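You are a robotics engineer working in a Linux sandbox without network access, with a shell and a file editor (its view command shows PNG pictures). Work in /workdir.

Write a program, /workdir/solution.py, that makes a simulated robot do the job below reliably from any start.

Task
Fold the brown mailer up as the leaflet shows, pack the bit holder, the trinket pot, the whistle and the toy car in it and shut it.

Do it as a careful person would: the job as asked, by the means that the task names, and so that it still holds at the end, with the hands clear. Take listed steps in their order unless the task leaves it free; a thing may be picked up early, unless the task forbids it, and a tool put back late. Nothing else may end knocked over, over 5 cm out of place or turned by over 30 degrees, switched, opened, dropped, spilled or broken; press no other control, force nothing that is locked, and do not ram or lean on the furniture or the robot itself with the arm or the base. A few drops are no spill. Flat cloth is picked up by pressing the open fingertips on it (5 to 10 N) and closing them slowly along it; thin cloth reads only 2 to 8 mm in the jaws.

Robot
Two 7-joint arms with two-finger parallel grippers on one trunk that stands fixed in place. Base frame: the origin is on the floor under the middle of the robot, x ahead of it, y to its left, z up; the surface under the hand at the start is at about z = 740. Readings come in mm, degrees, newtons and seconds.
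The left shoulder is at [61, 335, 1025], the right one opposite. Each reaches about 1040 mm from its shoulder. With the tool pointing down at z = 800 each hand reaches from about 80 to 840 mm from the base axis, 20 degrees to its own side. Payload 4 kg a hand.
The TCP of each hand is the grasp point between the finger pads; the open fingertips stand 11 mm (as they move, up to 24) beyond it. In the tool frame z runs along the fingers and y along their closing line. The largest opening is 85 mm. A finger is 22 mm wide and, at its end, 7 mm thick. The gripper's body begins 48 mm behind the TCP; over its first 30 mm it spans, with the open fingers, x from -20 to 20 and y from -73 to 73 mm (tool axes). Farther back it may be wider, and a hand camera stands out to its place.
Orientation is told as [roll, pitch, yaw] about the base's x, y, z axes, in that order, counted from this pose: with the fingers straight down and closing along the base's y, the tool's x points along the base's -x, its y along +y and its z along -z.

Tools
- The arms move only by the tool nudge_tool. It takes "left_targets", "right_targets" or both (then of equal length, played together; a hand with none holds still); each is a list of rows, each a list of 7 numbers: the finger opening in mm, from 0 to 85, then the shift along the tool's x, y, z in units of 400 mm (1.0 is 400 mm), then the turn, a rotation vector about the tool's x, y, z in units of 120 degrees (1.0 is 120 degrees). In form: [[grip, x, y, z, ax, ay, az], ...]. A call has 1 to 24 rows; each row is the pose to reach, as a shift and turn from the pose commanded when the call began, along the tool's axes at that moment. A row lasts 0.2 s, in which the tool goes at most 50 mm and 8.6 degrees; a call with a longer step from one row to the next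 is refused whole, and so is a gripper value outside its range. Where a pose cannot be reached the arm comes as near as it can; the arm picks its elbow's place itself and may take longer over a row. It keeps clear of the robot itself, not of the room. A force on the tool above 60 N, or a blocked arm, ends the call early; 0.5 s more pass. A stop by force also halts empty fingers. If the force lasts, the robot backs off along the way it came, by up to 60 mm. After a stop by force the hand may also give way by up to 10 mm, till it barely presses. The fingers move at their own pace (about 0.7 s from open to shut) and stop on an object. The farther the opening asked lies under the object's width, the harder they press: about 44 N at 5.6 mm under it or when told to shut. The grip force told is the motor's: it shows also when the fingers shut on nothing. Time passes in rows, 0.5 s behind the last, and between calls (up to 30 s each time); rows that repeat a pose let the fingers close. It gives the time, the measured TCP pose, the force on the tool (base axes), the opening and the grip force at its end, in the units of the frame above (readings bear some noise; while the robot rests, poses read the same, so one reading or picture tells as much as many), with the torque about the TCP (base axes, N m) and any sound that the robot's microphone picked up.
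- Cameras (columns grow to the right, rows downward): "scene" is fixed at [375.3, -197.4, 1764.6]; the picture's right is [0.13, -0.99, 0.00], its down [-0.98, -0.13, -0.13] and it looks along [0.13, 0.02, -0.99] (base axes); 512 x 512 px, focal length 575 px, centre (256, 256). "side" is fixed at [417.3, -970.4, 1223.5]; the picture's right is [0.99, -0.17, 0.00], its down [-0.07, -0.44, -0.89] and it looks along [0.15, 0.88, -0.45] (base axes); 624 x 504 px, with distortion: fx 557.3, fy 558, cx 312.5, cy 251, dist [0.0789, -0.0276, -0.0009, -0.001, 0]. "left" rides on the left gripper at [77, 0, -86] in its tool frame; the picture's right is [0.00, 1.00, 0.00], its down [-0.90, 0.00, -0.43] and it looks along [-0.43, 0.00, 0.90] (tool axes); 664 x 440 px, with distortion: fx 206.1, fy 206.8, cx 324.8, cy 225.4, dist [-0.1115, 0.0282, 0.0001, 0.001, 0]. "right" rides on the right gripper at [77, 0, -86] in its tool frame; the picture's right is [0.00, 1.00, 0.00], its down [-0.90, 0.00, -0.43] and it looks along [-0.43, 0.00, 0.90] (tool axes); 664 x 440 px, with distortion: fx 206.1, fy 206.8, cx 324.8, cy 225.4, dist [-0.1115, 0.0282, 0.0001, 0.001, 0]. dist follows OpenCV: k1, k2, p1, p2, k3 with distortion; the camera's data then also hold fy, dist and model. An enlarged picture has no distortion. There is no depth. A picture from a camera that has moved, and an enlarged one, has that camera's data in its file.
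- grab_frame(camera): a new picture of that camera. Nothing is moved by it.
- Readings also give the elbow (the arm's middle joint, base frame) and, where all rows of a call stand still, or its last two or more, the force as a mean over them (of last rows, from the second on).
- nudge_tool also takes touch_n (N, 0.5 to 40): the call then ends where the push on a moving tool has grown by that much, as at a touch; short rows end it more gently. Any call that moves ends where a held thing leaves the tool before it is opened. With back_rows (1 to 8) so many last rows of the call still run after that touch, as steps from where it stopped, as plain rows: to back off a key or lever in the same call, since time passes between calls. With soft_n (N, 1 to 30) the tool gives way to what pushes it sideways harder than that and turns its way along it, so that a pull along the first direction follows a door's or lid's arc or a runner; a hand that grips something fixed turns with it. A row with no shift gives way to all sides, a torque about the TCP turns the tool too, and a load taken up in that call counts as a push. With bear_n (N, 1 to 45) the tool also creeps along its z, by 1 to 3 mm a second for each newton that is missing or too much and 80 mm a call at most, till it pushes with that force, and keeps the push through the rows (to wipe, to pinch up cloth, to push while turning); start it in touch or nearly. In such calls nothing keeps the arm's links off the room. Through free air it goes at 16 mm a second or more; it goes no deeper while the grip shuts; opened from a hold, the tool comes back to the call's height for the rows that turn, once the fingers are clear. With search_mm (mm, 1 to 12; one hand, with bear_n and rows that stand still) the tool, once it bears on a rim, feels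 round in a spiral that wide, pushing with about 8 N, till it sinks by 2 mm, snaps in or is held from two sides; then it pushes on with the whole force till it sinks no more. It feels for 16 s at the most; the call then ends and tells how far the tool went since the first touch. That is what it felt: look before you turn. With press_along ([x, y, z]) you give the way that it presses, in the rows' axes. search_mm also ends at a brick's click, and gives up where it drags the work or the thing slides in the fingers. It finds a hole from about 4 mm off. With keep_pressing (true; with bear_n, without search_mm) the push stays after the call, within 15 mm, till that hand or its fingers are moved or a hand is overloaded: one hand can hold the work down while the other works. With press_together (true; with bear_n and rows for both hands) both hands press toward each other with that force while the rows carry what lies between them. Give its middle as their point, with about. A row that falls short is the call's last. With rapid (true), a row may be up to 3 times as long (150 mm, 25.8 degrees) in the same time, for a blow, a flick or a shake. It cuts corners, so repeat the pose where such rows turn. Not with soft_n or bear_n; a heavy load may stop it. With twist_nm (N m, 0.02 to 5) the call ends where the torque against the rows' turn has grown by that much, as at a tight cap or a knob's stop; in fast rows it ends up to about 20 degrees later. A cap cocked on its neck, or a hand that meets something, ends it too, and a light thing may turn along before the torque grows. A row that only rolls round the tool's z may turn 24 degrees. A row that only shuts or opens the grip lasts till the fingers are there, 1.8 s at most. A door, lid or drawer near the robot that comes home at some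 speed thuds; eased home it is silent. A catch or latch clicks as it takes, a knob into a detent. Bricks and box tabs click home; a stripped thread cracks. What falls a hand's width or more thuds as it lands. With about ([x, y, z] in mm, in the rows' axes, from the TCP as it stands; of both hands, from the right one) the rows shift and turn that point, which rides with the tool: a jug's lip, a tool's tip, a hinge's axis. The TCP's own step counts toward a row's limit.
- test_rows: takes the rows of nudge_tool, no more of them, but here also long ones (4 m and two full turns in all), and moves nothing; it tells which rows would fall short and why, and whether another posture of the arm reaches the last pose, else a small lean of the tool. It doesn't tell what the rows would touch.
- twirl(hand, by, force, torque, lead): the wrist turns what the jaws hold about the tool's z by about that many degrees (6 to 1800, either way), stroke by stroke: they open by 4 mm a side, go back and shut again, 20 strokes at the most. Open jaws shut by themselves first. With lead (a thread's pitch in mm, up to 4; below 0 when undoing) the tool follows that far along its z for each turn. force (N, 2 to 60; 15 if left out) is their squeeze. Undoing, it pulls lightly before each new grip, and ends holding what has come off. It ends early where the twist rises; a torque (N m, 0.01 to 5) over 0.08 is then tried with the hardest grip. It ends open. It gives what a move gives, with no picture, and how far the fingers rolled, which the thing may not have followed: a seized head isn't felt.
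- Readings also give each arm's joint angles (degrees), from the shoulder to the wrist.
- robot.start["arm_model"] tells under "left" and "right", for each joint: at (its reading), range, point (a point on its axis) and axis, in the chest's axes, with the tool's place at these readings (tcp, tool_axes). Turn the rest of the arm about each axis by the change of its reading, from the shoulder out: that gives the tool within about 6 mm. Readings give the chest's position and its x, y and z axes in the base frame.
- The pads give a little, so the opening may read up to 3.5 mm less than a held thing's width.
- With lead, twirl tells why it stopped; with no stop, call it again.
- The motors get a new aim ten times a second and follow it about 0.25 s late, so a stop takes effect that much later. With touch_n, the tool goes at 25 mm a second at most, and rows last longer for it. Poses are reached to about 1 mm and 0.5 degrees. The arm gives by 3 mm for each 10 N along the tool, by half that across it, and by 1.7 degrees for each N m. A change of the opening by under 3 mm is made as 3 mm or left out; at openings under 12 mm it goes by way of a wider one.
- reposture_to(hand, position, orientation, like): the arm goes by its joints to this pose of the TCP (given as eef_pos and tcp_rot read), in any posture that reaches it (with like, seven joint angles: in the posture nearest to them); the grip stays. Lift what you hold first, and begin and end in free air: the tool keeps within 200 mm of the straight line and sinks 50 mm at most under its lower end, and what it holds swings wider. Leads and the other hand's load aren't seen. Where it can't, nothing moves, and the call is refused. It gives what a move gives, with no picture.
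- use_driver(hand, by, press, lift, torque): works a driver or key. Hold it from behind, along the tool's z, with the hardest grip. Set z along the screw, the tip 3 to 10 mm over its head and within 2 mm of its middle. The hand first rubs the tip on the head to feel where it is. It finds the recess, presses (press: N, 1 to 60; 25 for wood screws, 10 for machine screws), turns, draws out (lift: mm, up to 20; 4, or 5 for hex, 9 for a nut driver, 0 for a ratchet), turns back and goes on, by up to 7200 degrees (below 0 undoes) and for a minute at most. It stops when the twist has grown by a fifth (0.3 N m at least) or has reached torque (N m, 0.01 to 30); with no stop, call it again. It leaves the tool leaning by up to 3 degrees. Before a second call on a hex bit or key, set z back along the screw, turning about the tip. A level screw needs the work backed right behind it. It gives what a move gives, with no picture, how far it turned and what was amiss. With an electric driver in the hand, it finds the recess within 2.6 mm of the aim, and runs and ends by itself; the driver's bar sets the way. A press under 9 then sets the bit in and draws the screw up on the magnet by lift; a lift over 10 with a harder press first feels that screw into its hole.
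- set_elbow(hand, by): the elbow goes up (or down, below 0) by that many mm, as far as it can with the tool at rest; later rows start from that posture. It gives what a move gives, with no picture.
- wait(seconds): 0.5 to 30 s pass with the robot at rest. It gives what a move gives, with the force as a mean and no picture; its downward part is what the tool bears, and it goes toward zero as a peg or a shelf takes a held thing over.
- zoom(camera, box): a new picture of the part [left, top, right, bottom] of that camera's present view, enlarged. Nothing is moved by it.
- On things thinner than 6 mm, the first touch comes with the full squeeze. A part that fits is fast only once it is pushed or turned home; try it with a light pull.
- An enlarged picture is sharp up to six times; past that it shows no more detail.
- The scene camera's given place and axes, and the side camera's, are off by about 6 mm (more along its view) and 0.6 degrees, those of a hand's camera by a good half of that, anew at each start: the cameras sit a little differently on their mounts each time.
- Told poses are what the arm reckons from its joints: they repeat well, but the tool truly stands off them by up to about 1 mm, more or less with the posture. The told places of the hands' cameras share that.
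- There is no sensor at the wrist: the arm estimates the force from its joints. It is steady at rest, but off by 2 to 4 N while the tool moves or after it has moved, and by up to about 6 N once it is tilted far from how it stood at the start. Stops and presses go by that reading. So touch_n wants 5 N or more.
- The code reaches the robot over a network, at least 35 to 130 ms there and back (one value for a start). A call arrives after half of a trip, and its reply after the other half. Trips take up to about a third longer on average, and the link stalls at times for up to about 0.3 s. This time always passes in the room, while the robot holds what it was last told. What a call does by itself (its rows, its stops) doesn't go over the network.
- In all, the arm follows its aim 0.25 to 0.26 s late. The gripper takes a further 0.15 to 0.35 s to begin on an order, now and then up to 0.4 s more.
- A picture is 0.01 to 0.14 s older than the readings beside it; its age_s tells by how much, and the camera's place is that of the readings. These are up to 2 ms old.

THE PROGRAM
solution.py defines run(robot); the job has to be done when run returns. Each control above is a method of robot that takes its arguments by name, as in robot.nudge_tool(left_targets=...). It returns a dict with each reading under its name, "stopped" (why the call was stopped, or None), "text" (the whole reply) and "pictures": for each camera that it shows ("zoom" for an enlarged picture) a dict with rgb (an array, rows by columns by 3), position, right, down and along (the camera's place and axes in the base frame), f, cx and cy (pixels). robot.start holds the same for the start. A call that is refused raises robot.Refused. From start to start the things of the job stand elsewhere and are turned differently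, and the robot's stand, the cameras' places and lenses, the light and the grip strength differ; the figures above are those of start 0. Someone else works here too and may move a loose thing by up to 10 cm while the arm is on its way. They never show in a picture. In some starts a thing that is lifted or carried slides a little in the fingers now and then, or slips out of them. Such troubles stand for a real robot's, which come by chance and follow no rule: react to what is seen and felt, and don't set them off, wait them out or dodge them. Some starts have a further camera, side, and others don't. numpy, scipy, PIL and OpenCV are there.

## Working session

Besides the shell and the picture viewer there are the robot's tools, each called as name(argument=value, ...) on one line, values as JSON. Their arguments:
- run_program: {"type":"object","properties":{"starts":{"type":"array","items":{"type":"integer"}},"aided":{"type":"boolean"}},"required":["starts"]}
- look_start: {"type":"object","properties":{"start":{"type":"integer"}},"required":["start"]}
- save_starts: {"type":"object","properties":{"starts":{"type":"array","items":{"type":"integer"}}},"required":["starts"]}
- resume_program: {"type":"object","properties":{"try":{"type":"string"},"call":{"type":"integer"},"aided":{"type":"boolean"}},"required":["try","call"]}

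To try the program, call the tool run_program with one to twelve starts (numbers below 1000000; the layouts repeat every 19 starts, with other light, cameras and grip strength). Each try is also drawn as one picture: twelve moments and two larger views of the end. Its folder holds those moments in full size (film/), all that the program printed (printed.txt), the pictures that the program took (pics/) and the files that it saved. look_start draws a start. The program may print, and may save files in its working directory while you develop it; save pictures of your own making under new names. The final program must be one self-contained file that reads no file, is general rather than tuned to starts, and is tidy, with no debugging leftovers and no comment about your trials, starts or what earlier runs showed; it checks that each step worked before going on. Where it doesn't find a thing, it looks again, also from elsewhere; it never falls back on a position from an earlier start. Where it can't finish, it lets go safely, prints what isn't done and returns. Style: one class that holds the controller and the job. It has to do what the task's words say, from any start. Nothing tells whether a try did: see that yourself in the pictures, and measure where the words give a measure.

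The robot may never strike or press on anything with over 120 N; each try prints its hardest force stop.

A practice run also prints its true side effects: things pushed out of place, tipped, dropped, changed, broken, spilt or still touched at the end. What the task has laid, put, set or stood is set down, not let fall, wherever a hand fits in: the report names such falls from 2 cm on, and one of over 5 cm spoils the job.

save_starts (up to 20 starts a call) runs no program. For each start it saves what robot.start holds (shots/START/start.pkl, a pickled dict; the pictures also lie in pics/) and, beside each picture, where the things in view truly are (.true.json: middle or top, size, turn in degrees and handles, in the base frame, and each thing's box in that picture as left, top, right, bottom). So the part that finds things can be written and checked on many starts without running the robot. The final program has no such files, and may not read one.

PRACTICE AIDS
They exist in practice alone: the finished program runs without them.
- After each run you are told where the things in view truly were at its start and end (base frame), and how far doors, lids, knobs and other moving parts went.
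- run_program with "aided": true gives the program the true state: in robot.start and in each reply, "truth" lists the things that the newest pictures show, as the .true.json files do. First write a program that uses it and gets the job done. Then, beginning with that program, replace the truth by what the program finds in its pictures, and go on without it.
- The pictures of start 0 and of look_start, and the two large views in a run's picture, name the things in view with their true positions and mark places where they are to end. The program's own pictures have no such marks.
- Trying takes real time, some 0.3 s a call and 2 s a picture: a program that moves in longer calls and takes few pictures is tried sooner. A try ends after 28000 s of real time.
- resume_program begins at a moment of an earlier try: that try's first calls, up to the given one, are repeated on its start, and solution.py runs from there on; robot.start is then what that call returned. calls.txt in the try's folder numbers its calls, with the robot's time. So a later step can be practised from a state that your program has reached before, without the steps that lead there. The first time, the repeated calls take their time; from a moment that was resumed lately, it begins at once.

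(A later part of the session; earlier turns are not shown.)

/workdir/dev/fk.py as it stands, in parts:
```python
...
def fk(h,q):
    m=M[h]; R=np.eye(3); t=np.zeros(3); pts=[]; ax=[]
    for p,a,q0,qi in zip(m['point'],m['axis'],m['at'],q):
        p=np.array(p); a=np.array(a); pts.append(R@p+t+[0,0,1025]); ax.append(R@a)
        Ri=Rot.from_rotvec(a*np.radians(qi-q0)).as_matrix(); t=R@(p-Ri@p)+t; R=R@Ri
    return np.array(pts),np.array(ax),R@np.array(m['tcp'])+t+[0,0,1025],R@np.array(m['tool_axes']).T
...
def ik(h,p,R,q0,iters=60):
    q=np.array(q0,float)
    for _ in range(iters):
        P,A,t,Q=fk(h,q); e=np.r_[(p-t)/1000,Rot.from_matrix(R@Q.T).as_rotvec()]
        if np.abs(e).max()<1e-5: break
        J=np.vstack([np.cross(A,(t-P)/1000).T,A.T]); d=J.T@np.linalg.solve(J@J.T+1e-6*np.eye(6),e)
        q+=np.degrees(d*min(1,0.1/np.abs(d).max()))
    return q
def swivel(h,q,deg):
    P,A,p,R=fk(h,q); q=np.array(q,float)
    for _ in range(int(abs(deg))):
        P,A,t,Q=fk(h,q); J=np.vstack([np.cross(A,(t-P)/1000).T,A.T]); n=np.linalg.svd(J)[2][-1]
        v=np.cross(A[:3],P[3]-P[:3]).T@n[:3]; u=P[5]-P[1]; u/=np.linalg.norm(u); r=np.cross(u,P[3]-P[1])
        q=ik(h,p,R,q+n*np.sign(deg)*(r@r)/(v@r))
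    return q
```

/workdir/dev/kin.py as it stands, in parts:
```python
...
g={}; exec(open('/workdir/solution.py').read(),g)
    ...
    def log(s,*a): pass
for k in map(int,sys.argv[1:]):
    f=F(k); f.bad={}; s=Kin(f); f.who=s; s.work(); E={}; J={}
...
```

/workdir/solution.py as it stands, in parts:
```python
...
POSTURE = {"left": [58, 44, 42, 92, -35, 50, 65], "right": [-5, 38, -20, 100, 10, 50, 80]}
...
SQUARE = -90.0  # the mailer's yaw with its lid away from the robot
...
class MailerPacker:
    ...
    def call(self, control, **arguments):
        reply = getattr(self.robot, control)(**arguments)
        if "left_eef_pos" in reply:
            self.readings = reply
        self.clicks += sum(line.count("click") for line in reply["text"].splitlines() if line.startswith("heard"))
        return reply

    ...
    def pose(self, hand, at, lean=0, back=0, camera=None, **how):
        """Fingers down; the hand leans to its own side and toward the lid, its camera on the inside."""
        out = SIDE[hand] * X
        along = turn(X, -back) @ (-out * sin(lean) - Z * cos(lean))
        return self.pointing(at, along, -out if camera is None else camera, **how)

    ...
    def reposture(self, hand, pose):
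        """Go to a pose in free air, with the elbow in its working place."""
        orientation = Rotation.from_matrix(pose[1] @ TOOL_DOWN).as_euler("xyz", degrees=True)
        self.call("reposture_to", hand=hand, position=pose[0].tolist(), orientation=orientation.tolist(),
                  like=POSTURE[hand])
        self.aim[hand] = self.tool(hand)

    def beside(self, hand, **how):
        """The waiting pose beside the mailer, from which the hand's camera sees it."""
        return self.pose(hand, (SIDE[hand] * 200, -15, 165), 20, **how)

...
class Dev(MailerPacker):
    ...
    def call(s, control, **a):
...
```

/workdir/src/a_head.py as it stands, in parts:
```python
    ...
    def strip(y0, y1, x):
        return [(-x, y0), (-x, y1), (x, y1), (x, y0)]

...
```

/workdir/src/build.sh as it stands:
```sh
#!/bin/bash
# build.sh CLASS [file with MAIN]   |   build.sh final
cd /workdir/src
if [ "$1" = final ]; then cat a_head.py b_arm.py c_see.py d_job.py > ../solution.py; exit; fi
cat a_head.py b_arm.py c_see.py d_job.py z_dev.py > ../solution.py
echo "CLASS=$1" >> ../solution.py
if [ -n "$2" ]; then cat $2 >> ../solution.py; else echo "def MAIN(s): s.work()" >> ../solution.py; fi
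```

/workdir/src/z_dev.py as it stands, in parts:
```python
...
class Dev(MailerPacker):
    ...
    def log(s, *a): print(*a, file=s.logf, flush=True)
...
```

```bash
cd /workdir; cat runs/069_start8/printed.txt; python3 - <<'E'
import re
for l in open('runs/069_start8/log.txt'):
    if l.startswith('=='): print(l.strip()); continue
    if '#' not in l: continue
    a,b=l.split('#'); m=re.match(r'\[(\d+)\] (\d+) (\w+)',a)
    if ' L(' in a and m[3] not in('wait',):
        L=re.search(r'L\(([^|]*)',a)[1]; j=re.findall(r'\[[^]]*\]',b)
        print(m[1],m[3],L,j[0].replace(' ',''),j[2].replace(' ',''))
E
```

```text
FAILED the front wall call 98 121
LEANT 264
GAVE UP the left inner wall call 264 stopped in row 4 (left hand): the arm was blocked (upper arm on something outside); the commanded pose is now the measured one
elbow 195 at 264 calls 264
== finding the blank call 0
2 reposture -27.6,430.2,312.6 [45,18,16,81,-14,75,63] [160,236,1422]
3 survey -25.1,430.3,300.3 [45,18,16,81,-14,75,63] [160,236,1422]
9 survey -68.3,-112.5,190.9 [86,30,33,87,-8,60,-54] [78,113,1385]
12 overlook -177.1,-34.5,165.5 [26,27,-11,97,-15,43,63] [236,247,1396]
13 reposture -177.1,-34.8,165.0 [52,28,26,98,-39,51,83] [188,172,1394]
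== laying it square call 15
16 stroke -190.7,0.3,131.3 [50,40,25,79,-29,65,85] [239,119,1341]
19 stroke -189.0,-0.3,8.5 [48,50,21,85,-35,50,92] [280,89,1288]
20 stroke -188.7,-0.2,4.0 [48,51,20,85,-35,50,92] [283,89,1287]
21 stroke -198.1,-152.6,4.3 [54,36,16,122,-50,22,82] [213,127,1361]
22 stroke -197.6,-162.7,53.5 [59,30,23,121,-41,32,72] [172,148,1387]
23 overlook -201.6,52.1,158.0 [47,19,23,114,-36,46,89] [159,231,1421]
26 stroke -189.6,1.0,130.5 [52,28,23,103,-29,56,77] [187,173,1394]
29 stroke -190.4,-0.8,8.6 [48,41,18,109,-41,41,90] [252,124,1338]
30 stroke -189.8,-0.9,4.1 [47,42,17,109,-41,40,90] [255,124,1334]
31 stroke -195.4,-17.4,4.1 [48,40,16,114,-44,35,90] [244,130,1346]
32 stroke -199.5,-27.6,54.3 [51,33,20,113,-37,44,83] [213,149,1372]
33 overlook -201.2,41.4,159.1 [47,18,22,114,-36,45,89] [158,233,1421]
== the back wall call 35
== lifting the lid call 35
36 hold -20.3,173.4,124.1 [42,44,14,80,-49,49,88] [280,134,1325]
39 hold -20.4,175.2,80.4 [41,48,13,82,-52,45,93] [297,124,1306]
40 hold -19.9,175.1,11.2 [40,54,9,83,-57,39,100] [326,114,1268]
41 hold -19.8,175.7,7.0 [38,55,8,83,-58,38,102] [332,117,1266]
42 hold -19.6,175.3,7.0 [38,54,7,84,-59,37,103] [332,119,1267]
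55 retire -22.5,170.1,80.3 [42,47,13,83,-53,44,93] [294,126,1308]
56 retire -19.4,174.8,144.9 [42,42,14,80,-49,50,88] [274,142,1334]
57 retire -199.4,-14.6,165.7 [50,13,20,120,-34,41,84] [126,258,1434]
58 reposture -199.3,-14.4,165.2 [56,13,27,120,-36,42,86] [121,248,1432]
61 hold -49.8,-42.0,125.2 [89,29,34,106,-22,36,48] [70,119,1389]
64 hold -50.2,-41.4,80.1 [85,33,30,108,-26,29,51] [84,94,1371]
65 hold -50.4,-41.7,8.2 [79,41,21,111,-30,18,55] [117,55,1339]
66 hold -49.7,-41.7,3.9 [79,41,20,111,-30,17,55] [119,53,1337]
67 hold -49.7,-41.7,4.0 [78,41,19,112,-31,15,55] [121,56,1337]
76 fold_back_wall -49.5,-41.7,4.1 [79,41,19,112,-31,14,55] [119,55,1337]
82 retire -54.1,-43.2,126.2 [88,28,33,106,-20,36,47] [72,123,1391]
83 retire -199.1,-15.1,166.6 [55,13,26,121,-35,42,86] [121,252,1434]
== sliding call 85
86 hold -16.2,-9.4,123.8 [74,36,27,90,-28,51,55] [132,88,1362]
89 hold -13.7,-10.1,80.1 [73,40,25,92,-30,45,57] [145,71,1345]
90 hold -14.4,-9.8,5.8 [70,47,21,95,-36,36,62] [167,40,1310]
91 hold -13.8,-10.2,4.0 [70,47,21,95,-36,36,62] [167,39,1309]
94 slide_to -0.5,86.2,4.3 [61,53,20,79,-33,45,64] [228,35,1274]
95 slide_to -13.6,-6.2,117.5 [63,44,24,74,-28,59,58] [201,68,1321]
== the front wall call 98
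99 hold -14.8,14.2,124.8 [45,38,8,91,-47,40,86] [245,145,1354]
102 hold -14.2,15.2,81.2 [43,42,4,94,-51,34,92] [271,141,1336]
103 hold -14.4,15.8,11.4 [38,49,-2,95,-56,26,101] [314,133,1296]
104 hold -13.6,15.9,7.0 [37,50,-4,95,-57,24,103] [321,138,1293]
105 hold -13.8,15.8,7.1 [35,50,-7,96,-58,22,106] [329,147,1292]
115 fold_front_wall -15.4,17.7,7.4 [35,50,-7,96,-58,21,106] [328,147,1292]
122 hold -18.8,11.7,94.2 [45,40,7,92,-47,37,85] [256,138,1343]
125 hold -14.8,14.6,79.6 [43,41,4,95,-50,33,90] [269,142,1338]
126 hold -15.5,14.7,10.1 [38,49,-3,96,-55,23,99] [314,137,1299]
127 hold -14.7,15.3,7.0 [36,50,-6,97,-56,21,102] [322,142,1296]
128 hold -14.8,15.1,7.1 [34,50,-9,98,-58,19,105] [329,152,1295]
133 fold_front_wall -16.3,14.9,7.2 [34,50,-9,98,-58,19,105] [329,152,1295]
== free call 139
140 retire -19.6,11.2,115.9 [43,37,5,94,-46,36,85] [250,154,1357]
141 retire -199.3,-15.0,164.4 [38,21,13,108,-32,46,85] [184,235,1415]
142 reposture -199.4,-15.0,164.1 [41,21,17,108,-34,47,87] [182,229,1415]
== the right ears call 142
143 hold -30.7,0.6,126.0 [50,36,13,93,-41,41,77] [222,140,1363]
146 hold -28.2,-0.3,79.5 [47,40,8,96,-45,35,83] [246,132,1345]
147 hold -28.4,-0.7,9.3 [44,47,3,97,-51,26,92] [286,118,1310]
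148 hold -27.9,-0.3,6.4 [43,47,1,98,-52,25,94] [289,119,1307]
149 hold -27.9,-0.4,6.6 [42,47,0,99,-53,23,95] [293,123,1307]
154 fold_ear -28.9,-0.4,6.6 [42,47,0,99,-53,23,95] [293,123,1307]
158 fold_ear -28.9,-0.4,6.6 [42,47,0,99,-53,23,95] [293,123,1307]
164 retire -31.4,-2.6,127.4 [50,35,12,94,-41,41,78] [221,145,1366]
165 retire -200.0,-15.0,166.0 [41,21,16,108,-33,47,87] [179,233,1417]
166 reposture -200.2,-14.7,164.9 [41,21,16,108,-33,47,87] [180,233,1415]
== the left ears call 166
176 fold_ear -138.1,-93.2,37.6 [47,33,2,118,-34,20,111] [221,162,1376]
177 fold_ear -75.5,-26.9,35.8 [50,41,7,100,-30,31,105] [240,120,1341]
178 fold_ear -75.7,-26.4,35.8 [50,41,7,100,-30,31,106] [241,121,1341]
179 fold_ear -170.6,-61.1,105.4 [45,25,9,114,-28,34,110] [190,205,1405]
180 fold_ear -139.8,94.0,36.5 [20,46,-3,96,-47,34,145] [346,228,1315]
181 fold_ear -71.8,29.1,35.7 [22,44,-22,109,-54,4,148] [335,223,1325]
182 fold_ear -71.9,29.2,35.8 [22,44,-22,109,-54,4,148] [335,223,1325]
183 fold_ear -171.8,60.7,105.1 [12,33,-14,109,-42,26,142] [288,285,1376]
184 retire -169.8,60.2,144.5 [15,29,-9,106,-39,32,137] [257,281,1393]
185 retire -201.1,-14.6,164.8 [34,20,7,108,-29,44,82] [186,251,1417]
186 reposture -201.1,-14.9,163.7 [41,21,17,109,-33,46,87] [178,233,1417]
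== the left outer wall call 190
200 pry -235.5,0.7,110.8 [55,32,27,100,-15,52,67] [192,147,1380]
201 pry -235.6,-0.4,7.3 [51,42,20,105,-20,37,71] [244,111,1333]
202 pry -230.8,0.2,0.1 [52,44,22,103,-21,38,70] [242,97,1325]
203 pry -214.7,0.5,40.8 [55,40,24,100,-18,45,67] [222,106,1342]
204 raise_side -193.2,0.6,54.3 [56,40,24,97,-18,47,65] [215,104,1345]
205 raise_side -231.5,-0.1,13.2 [-2,45,-25,120,-48,14,121] [355,350,1324]
206 raise_side -165.7,-0.4,51.9 [11,39,-18,115,-48,20,109] [319,282,1353]
207 raise_side -66.7,-0.1,71.4 [54,41,14,88,-23,45,61] [227,104,1338]
208 raise_side -66.9,-0.2,71.5 [54,41,14,89,-23,45,61] [227,105,1338]
209 raise_side -207.0,-0.4,129.1 [43,26,14,104,-21,46,73] [204,203,1399]
210 retire -200.7,-15.0,165.4 [35,20,9,108,-30,45,83] [184,248,1418]
211 reposture -200.6,-15.4,165.4 [41,21,18,109,-34,47,87] [177,232,1417]
== sliding call 215
216 hold -15.7,-8.3,125.4 [62,41,21,77,-25,57,56] [196,82,1336]
219 hold -14.2,-10.5,79.8 [61,45,19,80,-26,51,57] [206,68,1321]
220 hold -13.9,-10.9,6.3 [60,51,17,83,-30,42,61] [227,46,1286]
221 hold -13.7,-10.4,4.0 [60,51,17,83,-30,42,61] [227,45,1285]
224 slide_to -55.5,1.3,4.1 [55,48,14,89,-30,38,66] [243,71,1301]
225 slide_to -17.3,-9.0,117.2 [58,39,20,84,-24,53,60] [205,105,1349]
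== the right outer wall call 228
229 hold -40.0,0.0,124.6 [47,34,12,94,-33,44,75] [226,157,1371]
232 hold -39.3,-0.7,81.8 [45,38,9,96,-36,38,79] [246,145,1354]
233 hold -40.0,-0.1,8.9 [42,45,4,98,-41,29,87] [285,128,1316]
234 hold -39.6,0.1,5.5 [42,46,4,98,-41,28,87] [288,129,1314]
235 hold -39.6,0.0,5.7 [41,46,2,99,-42,26,88] [290,133,1317]
246 raise_side -41.4,-0.6,5.7 [41,46,3,99,-42,26,88] [290,133,1317]
251 retire -40.7,-3.8,125.9 [47,34,11,94,-33,44,75] [225,160,1372]
252 retire -199.7,-15.1,164.8 [32,20,13,109,-32,48,92] [190,254,1418]
253 reposture -199.3,-15.3,164.3 [34,20,16,109,-33,49,93] [187,248,1416]
== the left inner wall call 253
264 crease_ridge -213.3,-4.0,51.6 [-5,39,-20,124,-70,21,149] [321,361,1353]
```

```bash
cd /workdir; sed -n '14,20p;205,207p' runs/069_start8/calls.txt | cut -c1-700; cat dev/fake.py
```

```text
14 19.8 s zoom
15 19.8 s zoom
16 21.0 s nudge_tool
17 21.1 s zoom
18 21.1 s zoom
19 22.9 s nudge_tool
20 24.4 s nudge_tool
205 300.5 s nudge_tool
206 303.1 s nudge_tool
207 306.3 s nudge_tool
"""kinematic stand-in: min-norm IK only, to check reach and elbow places offline"""
import sys,json,pickle,numpy as np
sys.path.insert(0,'/workdir/dev')
from fk import *
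R0=np.diag([-1.,1,-1])
class Fake:
    class Refused(Exception): pass
    def __init__(s,k,truth=None):
        s.start=pickle.load(open(f'/workdir/shots/{k}/start.pkl','rb')); s.t=0; s.n=0; s.log=[]
        T={}
        for c in('scene','side','left','right'): T.update({x['name']:x for x in json.load(open(f'/workdir/shots/{k}/pics/000_{c}.true.json'))['things']})
        s.truth=list(T.values()); s.start['truth']=s.truth
        s.q={h:np.array(s.start[h+'_joint angles'],float) for h in('left','right')}; s.g={h:85 for h in s.q}
    def reply(s,text=''):
        r={'stopped':None,'text':text,'time_s':round(s.t,1),'pictures':{},'truth':s.truth}; s.n+=1
        for h,q in s.q.items():
            P,A,t,R=fk(h,q); r.update({h+'_eef_pos':t.tolist(),h+'_tcp_rot':Rot.from_matrix(R@R0).as_euler('xyz',degrees=True).tolist(),h+'_contact_force':[-6,-6*(1 if h=='right' else -1),0],h+'_width':s.g[h],h+'_joint angles':q.tolist(),h+'_elbow':P[3].round().tolist()})
        return r
    def check(s,h,p):
        P,A,t,R=fk(h,s.q[h]); rg=np.array(M[h]['range']); q=s.q[h]; s.log.append((s.n,h,q.copy(),P))
        if np.linalg.norm(t-p)>2 or (q<rg[:,0]+3).any() or (q>rg[:,1]-3).any(): return f'{h} out of reach {q.round()}'
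        return ''
    def nudge_tool(s,left_targets=None,right_targets=None,**k):
        text=''
        for h,rows in(('left',left_targets),('right',right_targets)):
            if rows is None: continue
            _,_,p,R=fk(h,s.q[h])
            for r in rows:
                t=p+R@np.array(r[1:4])*400; s.q[h]=ik(h,t,R@Rot.from_rotvec(np.radians(np.array(r[4:])*120)).as_matrix(),s.q[h]); s.g[h]=r[0]; text=text or s.check(h,t)
            n=len(rows)
        s.t+=0.2*n+0.6
        return s.reply(text)
    def reposture_to(s,hand,position,orientation,like):
        p=np.array(position); R=Rot.from_euler('xyz',orientation,degrees=True).as_matrix()@R0; q=ik(hand,p,R,like,200)
        for _ in range(30): q=ik(hand,p,R,q+0.3*(np.array(like)-q))
        s.q[hand]=q; s.t+=4; return s.reply(s.check(hand,p))
    def wait(s,seconds): s.t+=seconds; return s.reply()
    def zoom(s,**k): return s.reply()
    def grab_frame(s,**k): return s.reply()
if __name__=='__main__':
    g={}; exec(open('/workdir/solution.py').read(),g); f=Fake(int(sys.argv[1]))
    try: g['run'](f)
    finally:
        L=[(P[3][1],n,P[3].round()) for n,h,q,P in f.log if h=='left' and P[3][0]>200]
        if L: print('left elbow max',max(L,key=lambda x:x[0])[1:])
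        print('time',f.t,'calls',f.n)
```

```bash
cd /workdir; cat > /tmp/fitik.py <<'E'
import re,glob,sys,numpy as np
sys.path.insert(0,'dev')
from fk import *
def sw(h,q):
    P,A,t,R=fk(h,q); u=P[5]-P[1]; u/=np.linalg.norm(u); e=P[3]-P[1]; e-=u*(u@e); up=np.array([0,0,1.])-u*u[2]; up/=np.linalg.norm(up)
    return np.degrees(np.arctan2(e@np.cross(u,up),e@up))
D=[]
for f in ['runs/069_start8/log.txt','runs/069_start14/log.txt']:
    prev=None
    for l in open(f):
        if '#' not in l: continue
        a,b=l.split('#'); m=re.match(r'\[(\d+)\] (\d+) (\w+)',a); j=[eval(x) for x in re.findall(r'\[[^]]*\]',b)]
        if prev and ' L(' in a and m[3] in('hold','retire','overlook','survey','stroke','slide_to') and 'stopped' not in a: D.append((f[9:-8],m[1],m[3],np.array(prev[0],float),np.array(j[0],float),int(m[2])-prev[1]))
        prev=(j[0],int(m[2]))
def run(q0,q1):
    _,_,p0,R0=fk('left',q0); _,_,p1,R1=fk('left',q1); w=Rot.from_matrix(R0.T@R1).as_rotvec(); q=q0
    for t in np.linspace(0,1,13)[1:]: q=ik('left',p0+(p1-p0)*t,R0@Rot.from_rotvec(w*t).as_matrix(),q,3)
    return q
for f,n,w,q0,q1,dt in D[:75]:
    q=run(q0,q1); print(n,w,dt,'sw %.0f -> real %.0f minnorm %.0f  res %.0f'%(sw('left',q0),sw('left',q1),sw('left',q),sw('left',q1)-sw('left',q)),q1.astype(int),q.round().astype(int))
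E
python3 /tmp/fitik.py
```

```text
3 survey 3 sw 6 -> real 6 minnorm 6  res 0 [ 45  18  16  81 -14  75  63] [ 45  18  16  81 -14  75  63]
9 survey 3 sw 6 -> real 17 minnorm 17  res -0 [ 86  30  33  87  -8  60 -54] [ 86  30  33  87  -8  60 -54]
12 overlook 3 sw 17 -> real -6 minnorm -2  res -4 [ 26  27 -11  97 -15  43  63] [ 31  26  -3  97 -20  44  68]
16 stroke 1 sw 13 -> real 16 minnorm 17  res -1 [ 50  40  25  79 -29  65  85] [ 51  40  26  79 -30  65  86]
19 stroke 2 sw 16 -> real 15 minnorm 15  res 0 [ 48  50  21  85 -35  50  92] [ 48  50  21  85 -35  50  92]
20 stroke 1 sw 15 -> real 15 minnorm 15  res -0 [ 48  51  20  85 -35  50  92] [ 48  51  20  85 -35  50  92]
21 stroke 5 sw 15 -> real 9 minnorm 10  res -1 [ 54  36  16 122 -50  22  82] [ 55  36  18 122 -52  23  84]
22 stroke 1 sw 9 -> real 11 minnorm 12  res -1 [ 59  30  23 121 -41  32  72] [ 60  30  24 121 -42  32  73]
23 overlook 2 sw 11 -> real 8 minnorm 8  res -0 [ 47  19  23 114 -36  46  89] [ 47  19  23 114 -36  46  89]
26 stroke 2 sw 8 -> real 11 minnorm 11  res -1 [ 52  28  23 103 -29  56  77] [ 53  28  24 103 -30  56  77]
29 stroke 1 sw 11 -> real 11 minnorm 10  res 1 [ 48  41  18 109 -41  41  90] [ 47  41  16 109 -39  40  89]
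30 stroke 2 sw 11 -> real 11 minnorm 11  res -0 [ 47  42  17 109 -41  40  90] [ 47  42  18 109 -42  40  91]
31 stroke 1 sw 11 -> real 9 minnorm 9  res 0 [ 48  40  16 114 -44  35  90] [ 48  40  16 114 -44  35  90]
32 stroke 2 sw 9 -> real 10 minnorm 11  res -0 [ 51  33  20 113 -37  44  83] [ 51  33  21 113 -37  44  83]
33 overlook 1 sw 10 -> real 7 minnorm 7  res 0 [ 47  18  22 114 -36  45  89] [ 47  18  22 114 -36  45  89]
36 hold 3 sw 7 -> real 9 minnorm 10  res -1 [ 42  44  14  80 -49  49  88] [ 43  44  15  80 -50  49  89]
39 hold 1 sw 9 -> real 9 minnorm 8  res 1 [ 41  48  13  82 -52  45  93] [ 41  48  12  82 -51  45  93]
40 hold 1 sw 9 -> real 6 minnorm 6  res 0 [ 40  54   9  83 -57  39 100] [ 40  54   9  83 -57  39 100]
41 hold 2 sw 6 -> real 6 minnorm 6  res -0 [ 38  55   8  83 -58  38 102] [ 38  55   8  83 -58  38 102]
42 hold 1 sw 6 -> real 5 minnorm 5  res -0 [ 38  54   7  84 -59  37 103] [ 38  54   7  84 -59  37 103]
56 retire 2 sw 9 -> real 9 minnorm 10  res -1 [ 42  42  14  80 -49  50  88] [ 43  42  15  80 -50  50  88]
57 retire 1 sw 9 -> real 5 minnorm 5  res -0 [ 50  13  20 120 -34  41  84] [ 51  13  21 120 -34  41  84]
61 hold 2 sw 7 -> real 17 minnorm 15  res 1 [ 89  29  34 106 -22  36  48] [ 88  29  32 106 -20  36  46]
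64 hold 1 sw 17 -> real 16 minnorm 16  res -0 [ 85  33  30 108 -26  29  51] [ 85  33  30 108 -26  29  51]
65 hold 2 sw 16 -> real 13 minnorm 13  res -0 [ 79  41  21 111 -30  18  55] [ 79  41  22 111 -31  18  56]
66 hold 1 sw 13 -> real 12 minnorm 12  res -0 [ 79  41  20 111 -30  17  55] [ 79  41  20 111 -30  17  55]
67 hold 2 sw 12 -> real 12 minnorm 12  res -0 [ 78  41  19 112 -31  15  55] [ 78  41  19 112 -31  15  55]
82 retire 2 sw 12 -> real 16 minnorm 16  res -0 [ 88  28  33 106 -20  36  47] [ 88  28  33 106 -20  36  47]
83 retire 1 sw 16 -> real 6 minnorm 7  res -0 [ 55  13  26 121 -35  42  86] [ 56  13  27 121 -35  42  86]
86 hold 2 sw 6 -> real 16 minnorm 16  res 0 [ 74  36  27  90 -28  51  55] [ 74  36  27  90 -28  51  55]
89 hold 2 sw 16 -> real 16 minnorm 16  res -0 [ 73  40  25  92 -30  45  57] [ 73  40  25  92 -30  45  57]
90 hold 2 sw 16 -> real 14 minnorm 14  res 0 [ 70  47  21  95 -36  36  62] [ 70  47  20  95 -35  36  61]
91 hold 1 sw 14 -> real 14 minnorm 14  res 0 [ 70  47  21  95 -36  36  62] [ 70  47  21  95 -36  36  62]
94 slide_to 3 sw 14 -> real 15 minnorm 16  res -1 [ 61  53  20  79 -33  45  64] [ 62  53  21  79 -34  45  65]
95 slide_to 2 sw 15 -> real 16 minnorm 17  res -0 [ 63  44  24  74 -28  59  58] [ 63  44  24  74 -28  59  58]
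99 hold 2 sw 16 -> real 4 minnorm 5  res -0 [ 45  38   8  91 -47  40  86] [ 45  38   9  91 -47  40  86]
102 hold 0 sw 4 -> real 2 minnorm 2  res -0 [ 43  42   4  94 -51  34  92] [ 43  42   4  94 -51  34  92]
103 hold 3 sw 2 -> real -2 minnorm -2  res -0 [ 38  49  -2  95 -56  26 101] [ 38  49  -1  95 -57  26 101]
104 hold 1 sw -2 -> real -4 minnorm -4  res -0 [ 37  50  -4  95 -57  24 103] [ 37  50  -4  95 -57  24 103]
105 hold 2 sw -4 -> real -6 minnorm -6  res -0 [ 35  50  -7  96 -58  22 106] [ 35  50  -7  96 -58  22 106]
122 hold 2 sw -6 -> real 4 minnorm 4  res 0 [ 45  40   7  92 -47  37  85] [ 45  40   7  92 -47  37  85]
125 hold 1 sw 4 -> real 2 minnorm 2  res 0 [ 43  41   4  95 -50  33  90] [ 43  41   4  95 -50  33  90]
126 hold 1 sw 2 -> real -3 minnorm -3  res -1 [ 38  49  -3  96 -55  23  99] [ 39  49  -2  96 -56  23 100]
127 hold 2 sw -3 -> real -6 minnorm -5  res -0 [ 36  50  -6  97 -56  21 102] [ 36  50  -6  97 -56  21 102]
128 hold 1 sw -6 -> real -8 minnorm -8  res 0 [ 34  50  -9  98 -58  19 105] [ 34  50  -9  98 -58  19 105]
140 retire 1 sw -8 -> real 2 minnorm 3  res -0 [ 43  37   5  94 -46  36  85] [ 43  37   5  94 -46  36  85]
141 retire 3 sw 2 -> real 5 minnorm 5  res -0 [ 38  21  13 108 -32  46  85] [ 39  21  14 108 -32  46  85]
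143 hold 2 sw 6 -> real 7 minnorm 7  res 0 [ 50  36  13  93 -41  41  77] [ 50  36  13  93 -41  41  77]
146 hold 2 sw 7 -> real 4 minnorm 5  res -0 [ 47  40   8  96 -45  35  83] [ 47  40   9  96 -46  35  83]
147 hold 2 sw 4 -> real 1 minnorm 1  res 1 [ 44  47   3  97 -51  26  92] [ 44  47   2  97 -50  26  91]
148 hold 1 sw 1 -> real -0 minnorm -0  res -0 [ 43  47   1  98 -52  25  94] [ 43  47   1  98 -52  25  94]
149 hold 2 sw -0 -> real -1 minnorm -1  res -0 [ 42  47   0  99 -53  23  95] [ 42  47   0  99 -53  23  95]
164 retire 2 sw -1 -> real 6 minnorm 7  res -0 [ 50  35  12  94 -41  41  78] [ 50  35  12  94 -41  41  78]
165 retire 2 sw 6 -> real 6 minnorm 6  res -0 [ 41  21  16 108 -33  47  87] [ 41  21  17 108 -33  47  87]
184 retire 1 sw -9 -> real -5 minnorm -6  res 0 [ 15  29  -9 106 -39  32 137] [ 14  29 -10 106 -38  32 136]
185 retire 2 sw -5 -> real 2 minnorm 3  res -1 [ 34  20   7 108 -29  44  82] [ 35  20   9 108 -30  44  83]
210 retire 1 sw 6 -> real 3 minnorm 3  res -0 [ 35  20   9 108 -30  45  83] [ 36  20  10 108 -30  45  83]
216 hold 3 sw 7 -> real 14 minnorm 14  res -0 [ 62  41  21  77 -25  57  56] [ 62  41  21  77 -25  57  56]
219 hold 1 sw 14 -> real 13 minnorm 13  res -1 [ 61  45  19  80 -26  51  57] [ 61  45  20  80 -27  51  58]
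220 hold 2 sw 13 -> real 12 minnorm 12  res 1 [ 60  51  17  83 -30  42  61] [ 60  51  16  83 -29  42  60]
221 hold 1 sw 12 -> real 12 minnorm 12  res 0 [ 60  51  17  83 -30  42  61] [ 60  51  17  83 -30  42  61]
224 slide_to 2 sw 12 -> real 10 minnorm 10  res -1 [ 55  48  14  89 -30  38  66] [ 56  48  15  89 -31  38  67]
225 slide_to 1 sw 10 -> real 12 minnorm 12  res 0 [ 58  39  20  84 -24  53  60] [ 58  39  20  84 -24  53  60]
229 hold 2 sw 12 -> real 6 minnorm 7  res -0 [ 47  34  12  94 -33  44  75] [ 47  34  13  94 -33  44  75]
232 hold 0 sw 6 -> real 5 minnorm 5  res -0 [ 45  38   9  96 -36  38  79] [ 45  38   9  96 -36  38  79]
233 hold 2 sw 5 -> real 2 minnorm 2  res 0 [ 42  45   4  98 -41  29  87] [ 42  45   4  98 -40  29  87]
234 hold 1 sw 2 -> real 2 minnorm 2  res -0 [ 42  46   4  98 -41  28  87] [ 42  46   4  98 -41  28  87]
235 hold 2 sw 2 -> real 1 minnorm 1  res -0 [ 41  46   2  99 -42  26  88] [ 41  46   2  99 -42  26  88]
251 retire 2 sw 1 -> real 6 minnorm 6  res -0 [ 47  34  11  94 -33  44  75] [ 47  34  12  94 -33  44  75]
252 retire 1 sw 6 -> real 4 minnorm 4  res 0 [ 32  20  13 109 -32  48  92] [ 32  20  13 109 -32  48  92]
3 survey 2 sw 6 -> real 6 minnorm 6  res -0 [ 44  18  16  81 -14  75  63] [ 44  18  16  81 -14  75  63]
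9 survey 3 sw 6 -> real 16 minnorm 16  res -0 [ 82  27  33  93  -7  57 -49] [ 82  27  33  93  -7  57 -49]
12 overlook 3 sw 16 -> real -7 minnorm -2  res -6 [ 18  28 -13  97 -14  46  69] [ 26  27  -2  97 -21  47  75]
16 stroke 1 sw 12 -> real 15 minnorm 15  res 0 [ 45  40  24  81 -30  55 100] [ 45  40  24  81 -30  55 100]
19 stroke 3 sw 15 -> real 14 minnorm 14  res -0 [ 42  50  19  86 -36  40 106] [ 42  50  19  86 -36  40 106]
```

```bash
cd /workdir; cat > /tmp/rp.py <<'E'
import sys,numpy as np
sys.path.insert(0,'dev')
from fk import *
def sw(h,q):
    P,A,t,R=fk(h,q); u=P[5]-P[1]; u/=np.linalg.norm(u); e=P[3]-P[1]; e-=u*(u@e); up=np.array([0,0,1.])-u*u[2]; up/=np.linalg.norm(up)
    return np.degrees(np.arctan2(e@np.cross(u,up),e@up))
def rp(h,p,R,like,n=30):
    q=ik(h,p,R,like,200)
    for _ in range(n): q=ik(h,p,R,q+0.3*(np.array(like)-q))
    return q
for real in ([41,21,17,109,-33,46,87],[52,28,26,98,-39,51,83],[56,13,27,120,-36,42,86],[45,18,16,81,-14,75,63]):
    _,_,p,R=fk('left',real); print('real',real,round(sw('left',real)))
    for like in ([58,44,42,92,-35,50,65],[80,40,60,100,-55,55,90],[90,45,70,100,-70,55,90],[100,45,80,100,-75,55,90]):
        for n in (0,30):
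            q=rp('left',p,R,like,n); print('  ',like,n,q.round().astype(int),round(sw('left',q)),fk('left',q)[0][3].round())
E
python3 /tmp/rp.py; src/build.sh Aided; time python3 dev/kin.py 8 0
```

```text
real [41, 21, 17, 109, -33, 46, 87] 6
   [58, 44, 42, 92, -35, 50, 65] 0 [ 51  22  31 109 -39  49  93] 12 [ 166.  207. 1413.]
   [58, 44, 42, 92, -35, 50, 65] 30 [ 52  22  32 109 -40  50  94] 13 [ 165.  204. 1413.]
   [80, 40, 60, 100, -55, 55, 90] 0 [ 70  30  60 110 -53  60 106] 29 [ 141.  133. 1388.]
   [80, 40, 60, 100, -55, 55, 90] 30 [ 70  30  60 110 -53  60 106] 29 [ 141.  133. 1388.]
   [90, 45, 70, 100, -70, 55, 90] 0 [ 75  35  71 110 -59  67 111] 38 [ 132.   94. 1366.]
   [90, 45, 70, 100, -70, 55, 90] 30 [ 75  35  71 110 -58  67 110] 37 [ 133.   96. 1367.]
   [100, 45, 80, 100, -75, 55, 90] 0 [ 77  38  76 110 -61  71 113] 43 [ 129.   73. 1351.]
   [100, 45, 80, 100, -75, 55, 90] 30 [ 77  38  76 110 -61  71 113] 42 [ 129.   74. 1352.]
real [52, 28, 26, 98, -39, 51, 83] 13
   [58, 44, 42, 92, -35, 50, 65] 0 [ 55  29  30  98 -41  52  85] 15 [ 183.  167. 1393.]
   [58, 44, 42, 92, -35, 50, 65] 30 [ 55  29  31  98 -42  53  85] 15 [ 182.  165. 1393.]
   [80, 40, 60, 100, -55, 55, 90] 0 [ 71  36  57  99 -56  64  96] 32 [ 151.   97. 1364.]
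   [80, 40, 60, 100, -55, 55, 90] 30 [ 71  36  57  99 -57  64  96] 33 [ 151.   97. 1363.]
   [90, 45, 70, 100, -70, 55, 90] 0 [ 75  40  68  99 -62  70 100] 41 [ 140.   64. 1341.]
   [90, 45, 70, 100, -70, 55, 90] 30 [ 75  40  68  99 -62  70 100] 41 [ 140.   64. 1341.]
   [100, 45, 80, 100, -75, 55, 90] 0 [ 77  43  73  99 -66  74 102] 46 [ 136.   46. 1326.]
   [100, 45, 80, 100, -75, 55, 90] 30 [ 77  44  73  99 -66  74 102] 47 [ 136.   45. 1325.]
real [56, 13, 27, 120, -36, 42, 86] 7
   [58, 44, 42, 92, -35, 50, 65] 0 [ 61  13  33 120 -38  43  88] 8 [ 115.  245. 1433.]
   [58, 44, 42, 92, -35, 50, 65] 30 [ 61  13  33 120 -38  43  88] 8 [ 115.  244. 1433.]
   [80, 40, 60, 100, -55, 55, 90] 0 [ 84  20  65 121 -50  52 101] 22 [  84.  181. 1418.]
   [80, 40, 60, 100, -55, 55, 90] 30 [ 84  20  65 121 -49  52 101] 22 [  85.  182. 1418.]
   [90, 45, 70, 100, -70, 55, 90] 0 [ 91  27  78 121 -56  60 107] 32 [  68.  135. 1398.]
   [90, 45, 70, 100, -70, 55, 90] 30 [ 90  26  77 121 -56  60 107] 31 [  69.  138. 1399.]
   [100, 45, 80, 100, -75, 55, 90] 0 [ 92  31  84 121 -59  65 111] 38 [  62.  107. 1382.]
   [100, 45, 80, 100, -75, 55, 90] 30 [ 92  30  83 121 -59  65 110] 37 [  62.  111. 1384.]
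real [45, 18, 16, 81, -14, 75, 63] 6
   [58, 44, 42, 92, -35, 50, 65] 0 [ 63  21  43  82 -24  78  72] 18 [ 136.  198. 1418.]
   [58, 44, 42, 92, -35, 50, 65] 30 [ 62  20  42  82 -24  78  71] 17 [ 136.  199. 1418.]
   [80, 40, 60, 100, -55, 55, 90] 0 [ 76  28  69  82 -36  84  82] 34 [ 116.  137. 1395.]
   [80, 40, 60, 100, -55, 55, 90] 30 [ 77  28  69  82 -37  84  82] 35 [ 116.  136. 1395.]
   [90, 45, 70, 100, -70, 55, 90] 0 [ 79  32  79  82 -42  88  87] 43 [ 112.  107. 1378.]
   [90, 45, 70, 100, -70, 55, 90] 30 [ 80  33  80  82 -43  89  88] 44 [ 112.  104. 1376.]
   [100, 45, 80, 100, -75, 55, 90] 0 [ 80  35  83  82 -45  91  90] 48 [ 112.   91. 1367.]
   [100, 45, 80, 100, -75, 55, 90] 30 [ 81  35  85  82 -46  92  90] 49 [ 112.   86. 1364.]
8 t 595 tray [406.  165.5] elbow>120: {} bad {('the left ears', 'left'): '[ 31.  41.  -2. 112. -81.  19. 173.]'}
0 t 618 tray [505.5  70. ] elbow>120: {'the left inner wall': 154, 'the left wing': 153, 'packing the trinket pot': 121, 'packing the whistle': 131, 'packing the toy car': 121, 'packing the bit holder': 120} bad {}
real	0m6.762s
user	0m6.751s
sys	0m0.125s
```

```bash
cd /workdir; cat > dev/m_rp.py <<'E'
def MAIN(s):
    s.step='x'; s.tray=np.array([406,166]); s.place=np.array([430.,-178,SQUARE])
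    s.reposture('right', s.pose('right',(200,0,300),10))
    def show(t): print(t,[int(v) for v in s.readings['left_joint angles']],[int(v) for v in s.readings['left_elbow']],s.readings['time_s'])
    for like in ([58,44,42,92,-35,50,65],[80,40,60,100,-55,55,90],[70,30,60,110,-53,60,106],[100,45,80,100,-75,55,90],[58,44,42,92,-35,50,65]):
        POSTURE['left']=like; s.reposture('left', s.beside('left')); show(like)
    for by in (-20,-20,-20,40):
        r=s.call('set_elbow',hand='left',by=by); show(by); print(r['text'][:150] if by==40 else '')
E
src/build.sh Dev dev/../dev/m_rp.py 2>&1 | head -1; src/build.sh Dev /workdir/dev/m_rp.py; tail -3 solution.py
```

```text
cat: dev/../dev/m_rp.py: No such file or directory
        POSTURE['left']=like; s.reposture('left', s.beside('left')); show(like)
    for by in (-20,-20,-20,40):
        r=s.call('set_elbow',hand='left',by=by); show(by); print(r['text'][:150] if by==40 else '')
```

run_program(starts=[8], aided=true)

```text
start 8: the program ran to its end; ended at 20 s after 10 calls; force stops 0; side effects: none; picture: runs/070_start8/film.png
truly, at the start (base frame, mm): brown mailer middle [390.0, -221.0, 741.0], turned -113.0 degrees; bit holder middle [332.0, 157.0, 753.0], turned -85.0 degrees; brown mailer inside top [393.0, -223.0, 743.0], turned -113.0 degrees; trinket pot middle [431.0, 147.0, 753.0], turned -78.0 degrees; whistle middle [379.0, 181.0, 752.0], turned -93.0 degrees; toy car middle [490.0, 174.0, 754.0], turned -82.0 degrees; brown mailer back wall middle [473.0, -256.0, 741.0], turned to -0.0 degrees (shut 90.0, open 0.0); brown mailer left back ear middle [519.0, -143.0, 741.0], turned to 0.0 degrees (shut 90.0, open 0.0); order tray middle [405.0, 166.0, 746.0], turned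 -88.0 degrees; brown mailer lid middle [555.0, -291.0, 741.0], turned to -0.0 degrees (shut 90.0, open 0.0); brown mailer left lid wing middle [598.0, -191.0, 741.0], turned to 0.0 degrees (shut 90.0, open 0.0); brown mailer left outer wall middle [439.0, -104.0, 741.0], turned to 0.0 degrees (shut 90.0, open 0.0); brown mailer left wall top middle [452.0, -74.0, 741.0], turned to 0.0 degrees (shut 90.0, open 0.0); brown mailer left inner wall middle [464.0, -45.0, 741.0], turned to 0.0 degrees (shut 90.0, open 0.0); brown mailer tuck flap middle [634.0, -324.0, 741.0], turned to -0.0 degrees (shut 90.0, open 0.0); brown mailer right back ear middle [425.0, -369.0, 741.0], turned to 0.0 degrees (shut 90.0, open 0.0)
truly, at the end (base frame, mm): brown mailer middle [390.0, -221.0, 741.0], turned -113.0 degrees; bit holder middle [332.0, 157.0, 753.0], turned -85.0 degrees; brown mailer inside top [393.0, -223.0, 743.0], turned -113.0 degrees; trinket pot middle [431.0, 147.0, 753.0], turned -78.0 degrees; whistle middle [379.0, 181.0, 752.0], turned -93.0 degrees; toy car middle [490.0, 174.0, 754.0], turned -82.0 degrees; brown mailer left inner wall middle [464.0, -45.0, 741.0], turned to 0.0 degrees (shut 90.0, open 0.0); brown mailer left wall top middle [452.0, -74.0, 741.0], turned to 0.0 degrees (shut 90.0, open 0.0); brown mailer left front ear middle [355.0, -74.0, 741.0], turned to -0.0 degrees (shut 90.0, open 0.0); order tray middle [405.0, 166.0, 746.0], turned -88.0 degrees; brown mailer left outer wall middle [439.0, -104.0, 741.0], turned to 0.0 degrees (shut 90.0, open 0.0); brown mailer left back ear middle [519.0, -143.0, 741.0], turned to 0.0 degrees (shut 90.0, open 0.0); brown mailer front wall middle [306.0, -186.0, 741.0], turned to 0.0 degrees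 (shut 90.0, open 0.0); brown mailer right back ear middle [425.0, -369.0, 741.0], turned to 0.0 degrees (shut 90.0, open 0.0); mailing box lid middle [329.0, -554.0, 810.0], turned to -0.0 degrees (shut 0.0, open 120.0); brown mailer right lid wing middle [514.0, -391.0, 741.0], turned to 0.0 degrees (shut 90.0, open 0.0)
truly, parts that move: brown mailer back wall turns from 90 (shut) to 0 (open) degrees: -0 at the start, -0 to -0 on the way, -0 at the end; brown mailer left back ear turns from 90 (shut) to 0 (open) degrees: 0 at the start, 0 to 0 on the way, 0 at the end; brown mailer lid turns from 90 (shut) to 0 (open) degrees: -0 at the start, -0 to -0 on the way, -0 at the end; brown mailer left lid wing turns from 90 (shut) to 0 (open) degrees: 0 at the start, 0 to 0 on the way, 0 at the end; brown mailer left outer wall turns from 90 (shut) to 0 (open) degrees: 0 at the start, 0 to 0 on the way, 0 at the end; brown mailer left wall top turns from 90 (shut) to 0 (open) degrees: 0 at the start, 0 to 0 on the way, 0 at the end; brown mailer left inner wall turns from 90 (shut) to 0 (open) degrees: 0 at the start, 0 to 0 on the way, 0 at the end; brown mailer tuck flap turns from 90 (shut) to 0 (open) degrees: -0 at the start, -0 to -0 on the way, -0 at the end
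[58, 44, 42, 92, -35, 50, 65] [40, 22, 16, 107, -33, 47, 86] [185, 228, 1412] 6.8
[80, 40, 60, 100, -55, 55, 90] [66, 29, 54, 107, -51, 59, 102] [150, 142, 1390] 9.2
[70, 30, 60, 110, -53, 60, 106] [66, 28, 54, 107, -51, 59, 102] [151, 143, 1391] 10.0
[100, 45, 80, 100, -75, 55, 90] [74, 36, 71, 107, -59, 69, 109] [137, 84, 1358] 11.5
[58, 44, 42, 92, -35, 50, 65] [41, 22, 17, 107, -33, 47, 86] [184, 227, 1413] 14.6
-20 [64, 27, 50, 107, -49, 57, 100] [154, 152, 1395] 16.5

-20 [71, 33, 64, 108, -56, 64, 106] [142, 110, 1374] 17.8

-20 [74, 36, 70, 108, -59, 69, 109] [137, 87, 1360] 18.8

40 [64, 27, 50, 107, -49, 57, 100] [154, 152, 1394] 20.4
time_s: 20.4
left_eef_pos: [415.0, 30.6, 927.7]
left_tcp_rot: [-0.1, 19.9, 90.0]
left_contact_force: [-1.0, 0.2, 0.2]
left_ft_torque: [0.01, -0.19, 0.
elbow 200 at 1 calls 10
```

```bash
cd /workdir; python3 - <<'E'
s=open('dev/fake.py').read()
s=s.replace("        s.q[hand]=q; s.t+=4;","        if hand=='left': q=swivel(hand,q,-6)\n        s.q[hand]=q; s.t+=4;")
open('dev/fake.py','w').write(s)
s=open('dev/kin.py').read()
s=s.replace("for k in map(int,sys.argv[1:]):","if os.environ.get('LIKE'): g['POSTURE']['left']=eval(os.environ['LIKE'])\nfor k in map(int,sys.argv[1:]):")
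open('dev/kin.py','w').write(s)
E
python3 - <<'E'
import sys; sys.path.insert(0,'/workdir/dev')
from fk import *
print(swivel('left',[52,22,32,109,-40,50,94],-6).round())
E
src/build.sh Aided; (python3 dev/kin.py 8 0 17 15 > /tmp/a &  LIKE="[80,40,60,100,-55,55,90]" python3 dev/kin.py 8 0 17 15 >/tmp/b; wait); cat /tmp/a /tmp/b
```

```text
[ 42.  21.  18. 109. -34.  47.  88.]
8 t 643 tray [406.  165.5] elbow>120: {'the left outer wall': 152, 'the left inner wall': 136} bad {}
0 t 626 tray [505.5  70. ] elbow>120: {'the left outer wall': 120, 'the left inner wall': 165, 'the left wing': 158, 'the right wing': 122, 'the tuck flap': 122, 'packing the trinket pot': 125, 'packing the whistle': 135, 'packing the toy car': 126, 'packing the bit holder': 124} bad {}
17 t 624 tray [502.5  71.5] elbow>120: {'finding the blank': 128, 'the left ears': 127, 'the left outer wall': 147, 'the left inner wall': 178, 'the left wing': 165, 'the right wing': 127, 'the tuck flap': 126, 'packing the trinket pot': 132, 'packing the whistle': 147, 'packing the toy car': 139, 'packing the bit holder': 163, 'shutting the lid': 134} bad {}
15 t 621 tray [506. 113.] elbow>120: {'the left outer wall': 125, 'the left inner wall': 152, 'the left wing': 145, 'packing the whistle': 122, 'packing the bit holder': 122} bad {}
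8 t 591 tray [406.  165.5] elbow>120: {} bad {('the left ears', 'left'): '[ 43.  43.  19. 110. -82.  36. 172.]'}
0 t 622 tray [505.5  70. ] elbow>120: {'the left wing': 121} bad {}
17 t 580 tray [502.5  71.5] elbow>120: {} bad {}
15 t 581 tray [506. 113.] elbow>120: {} bad {}
```

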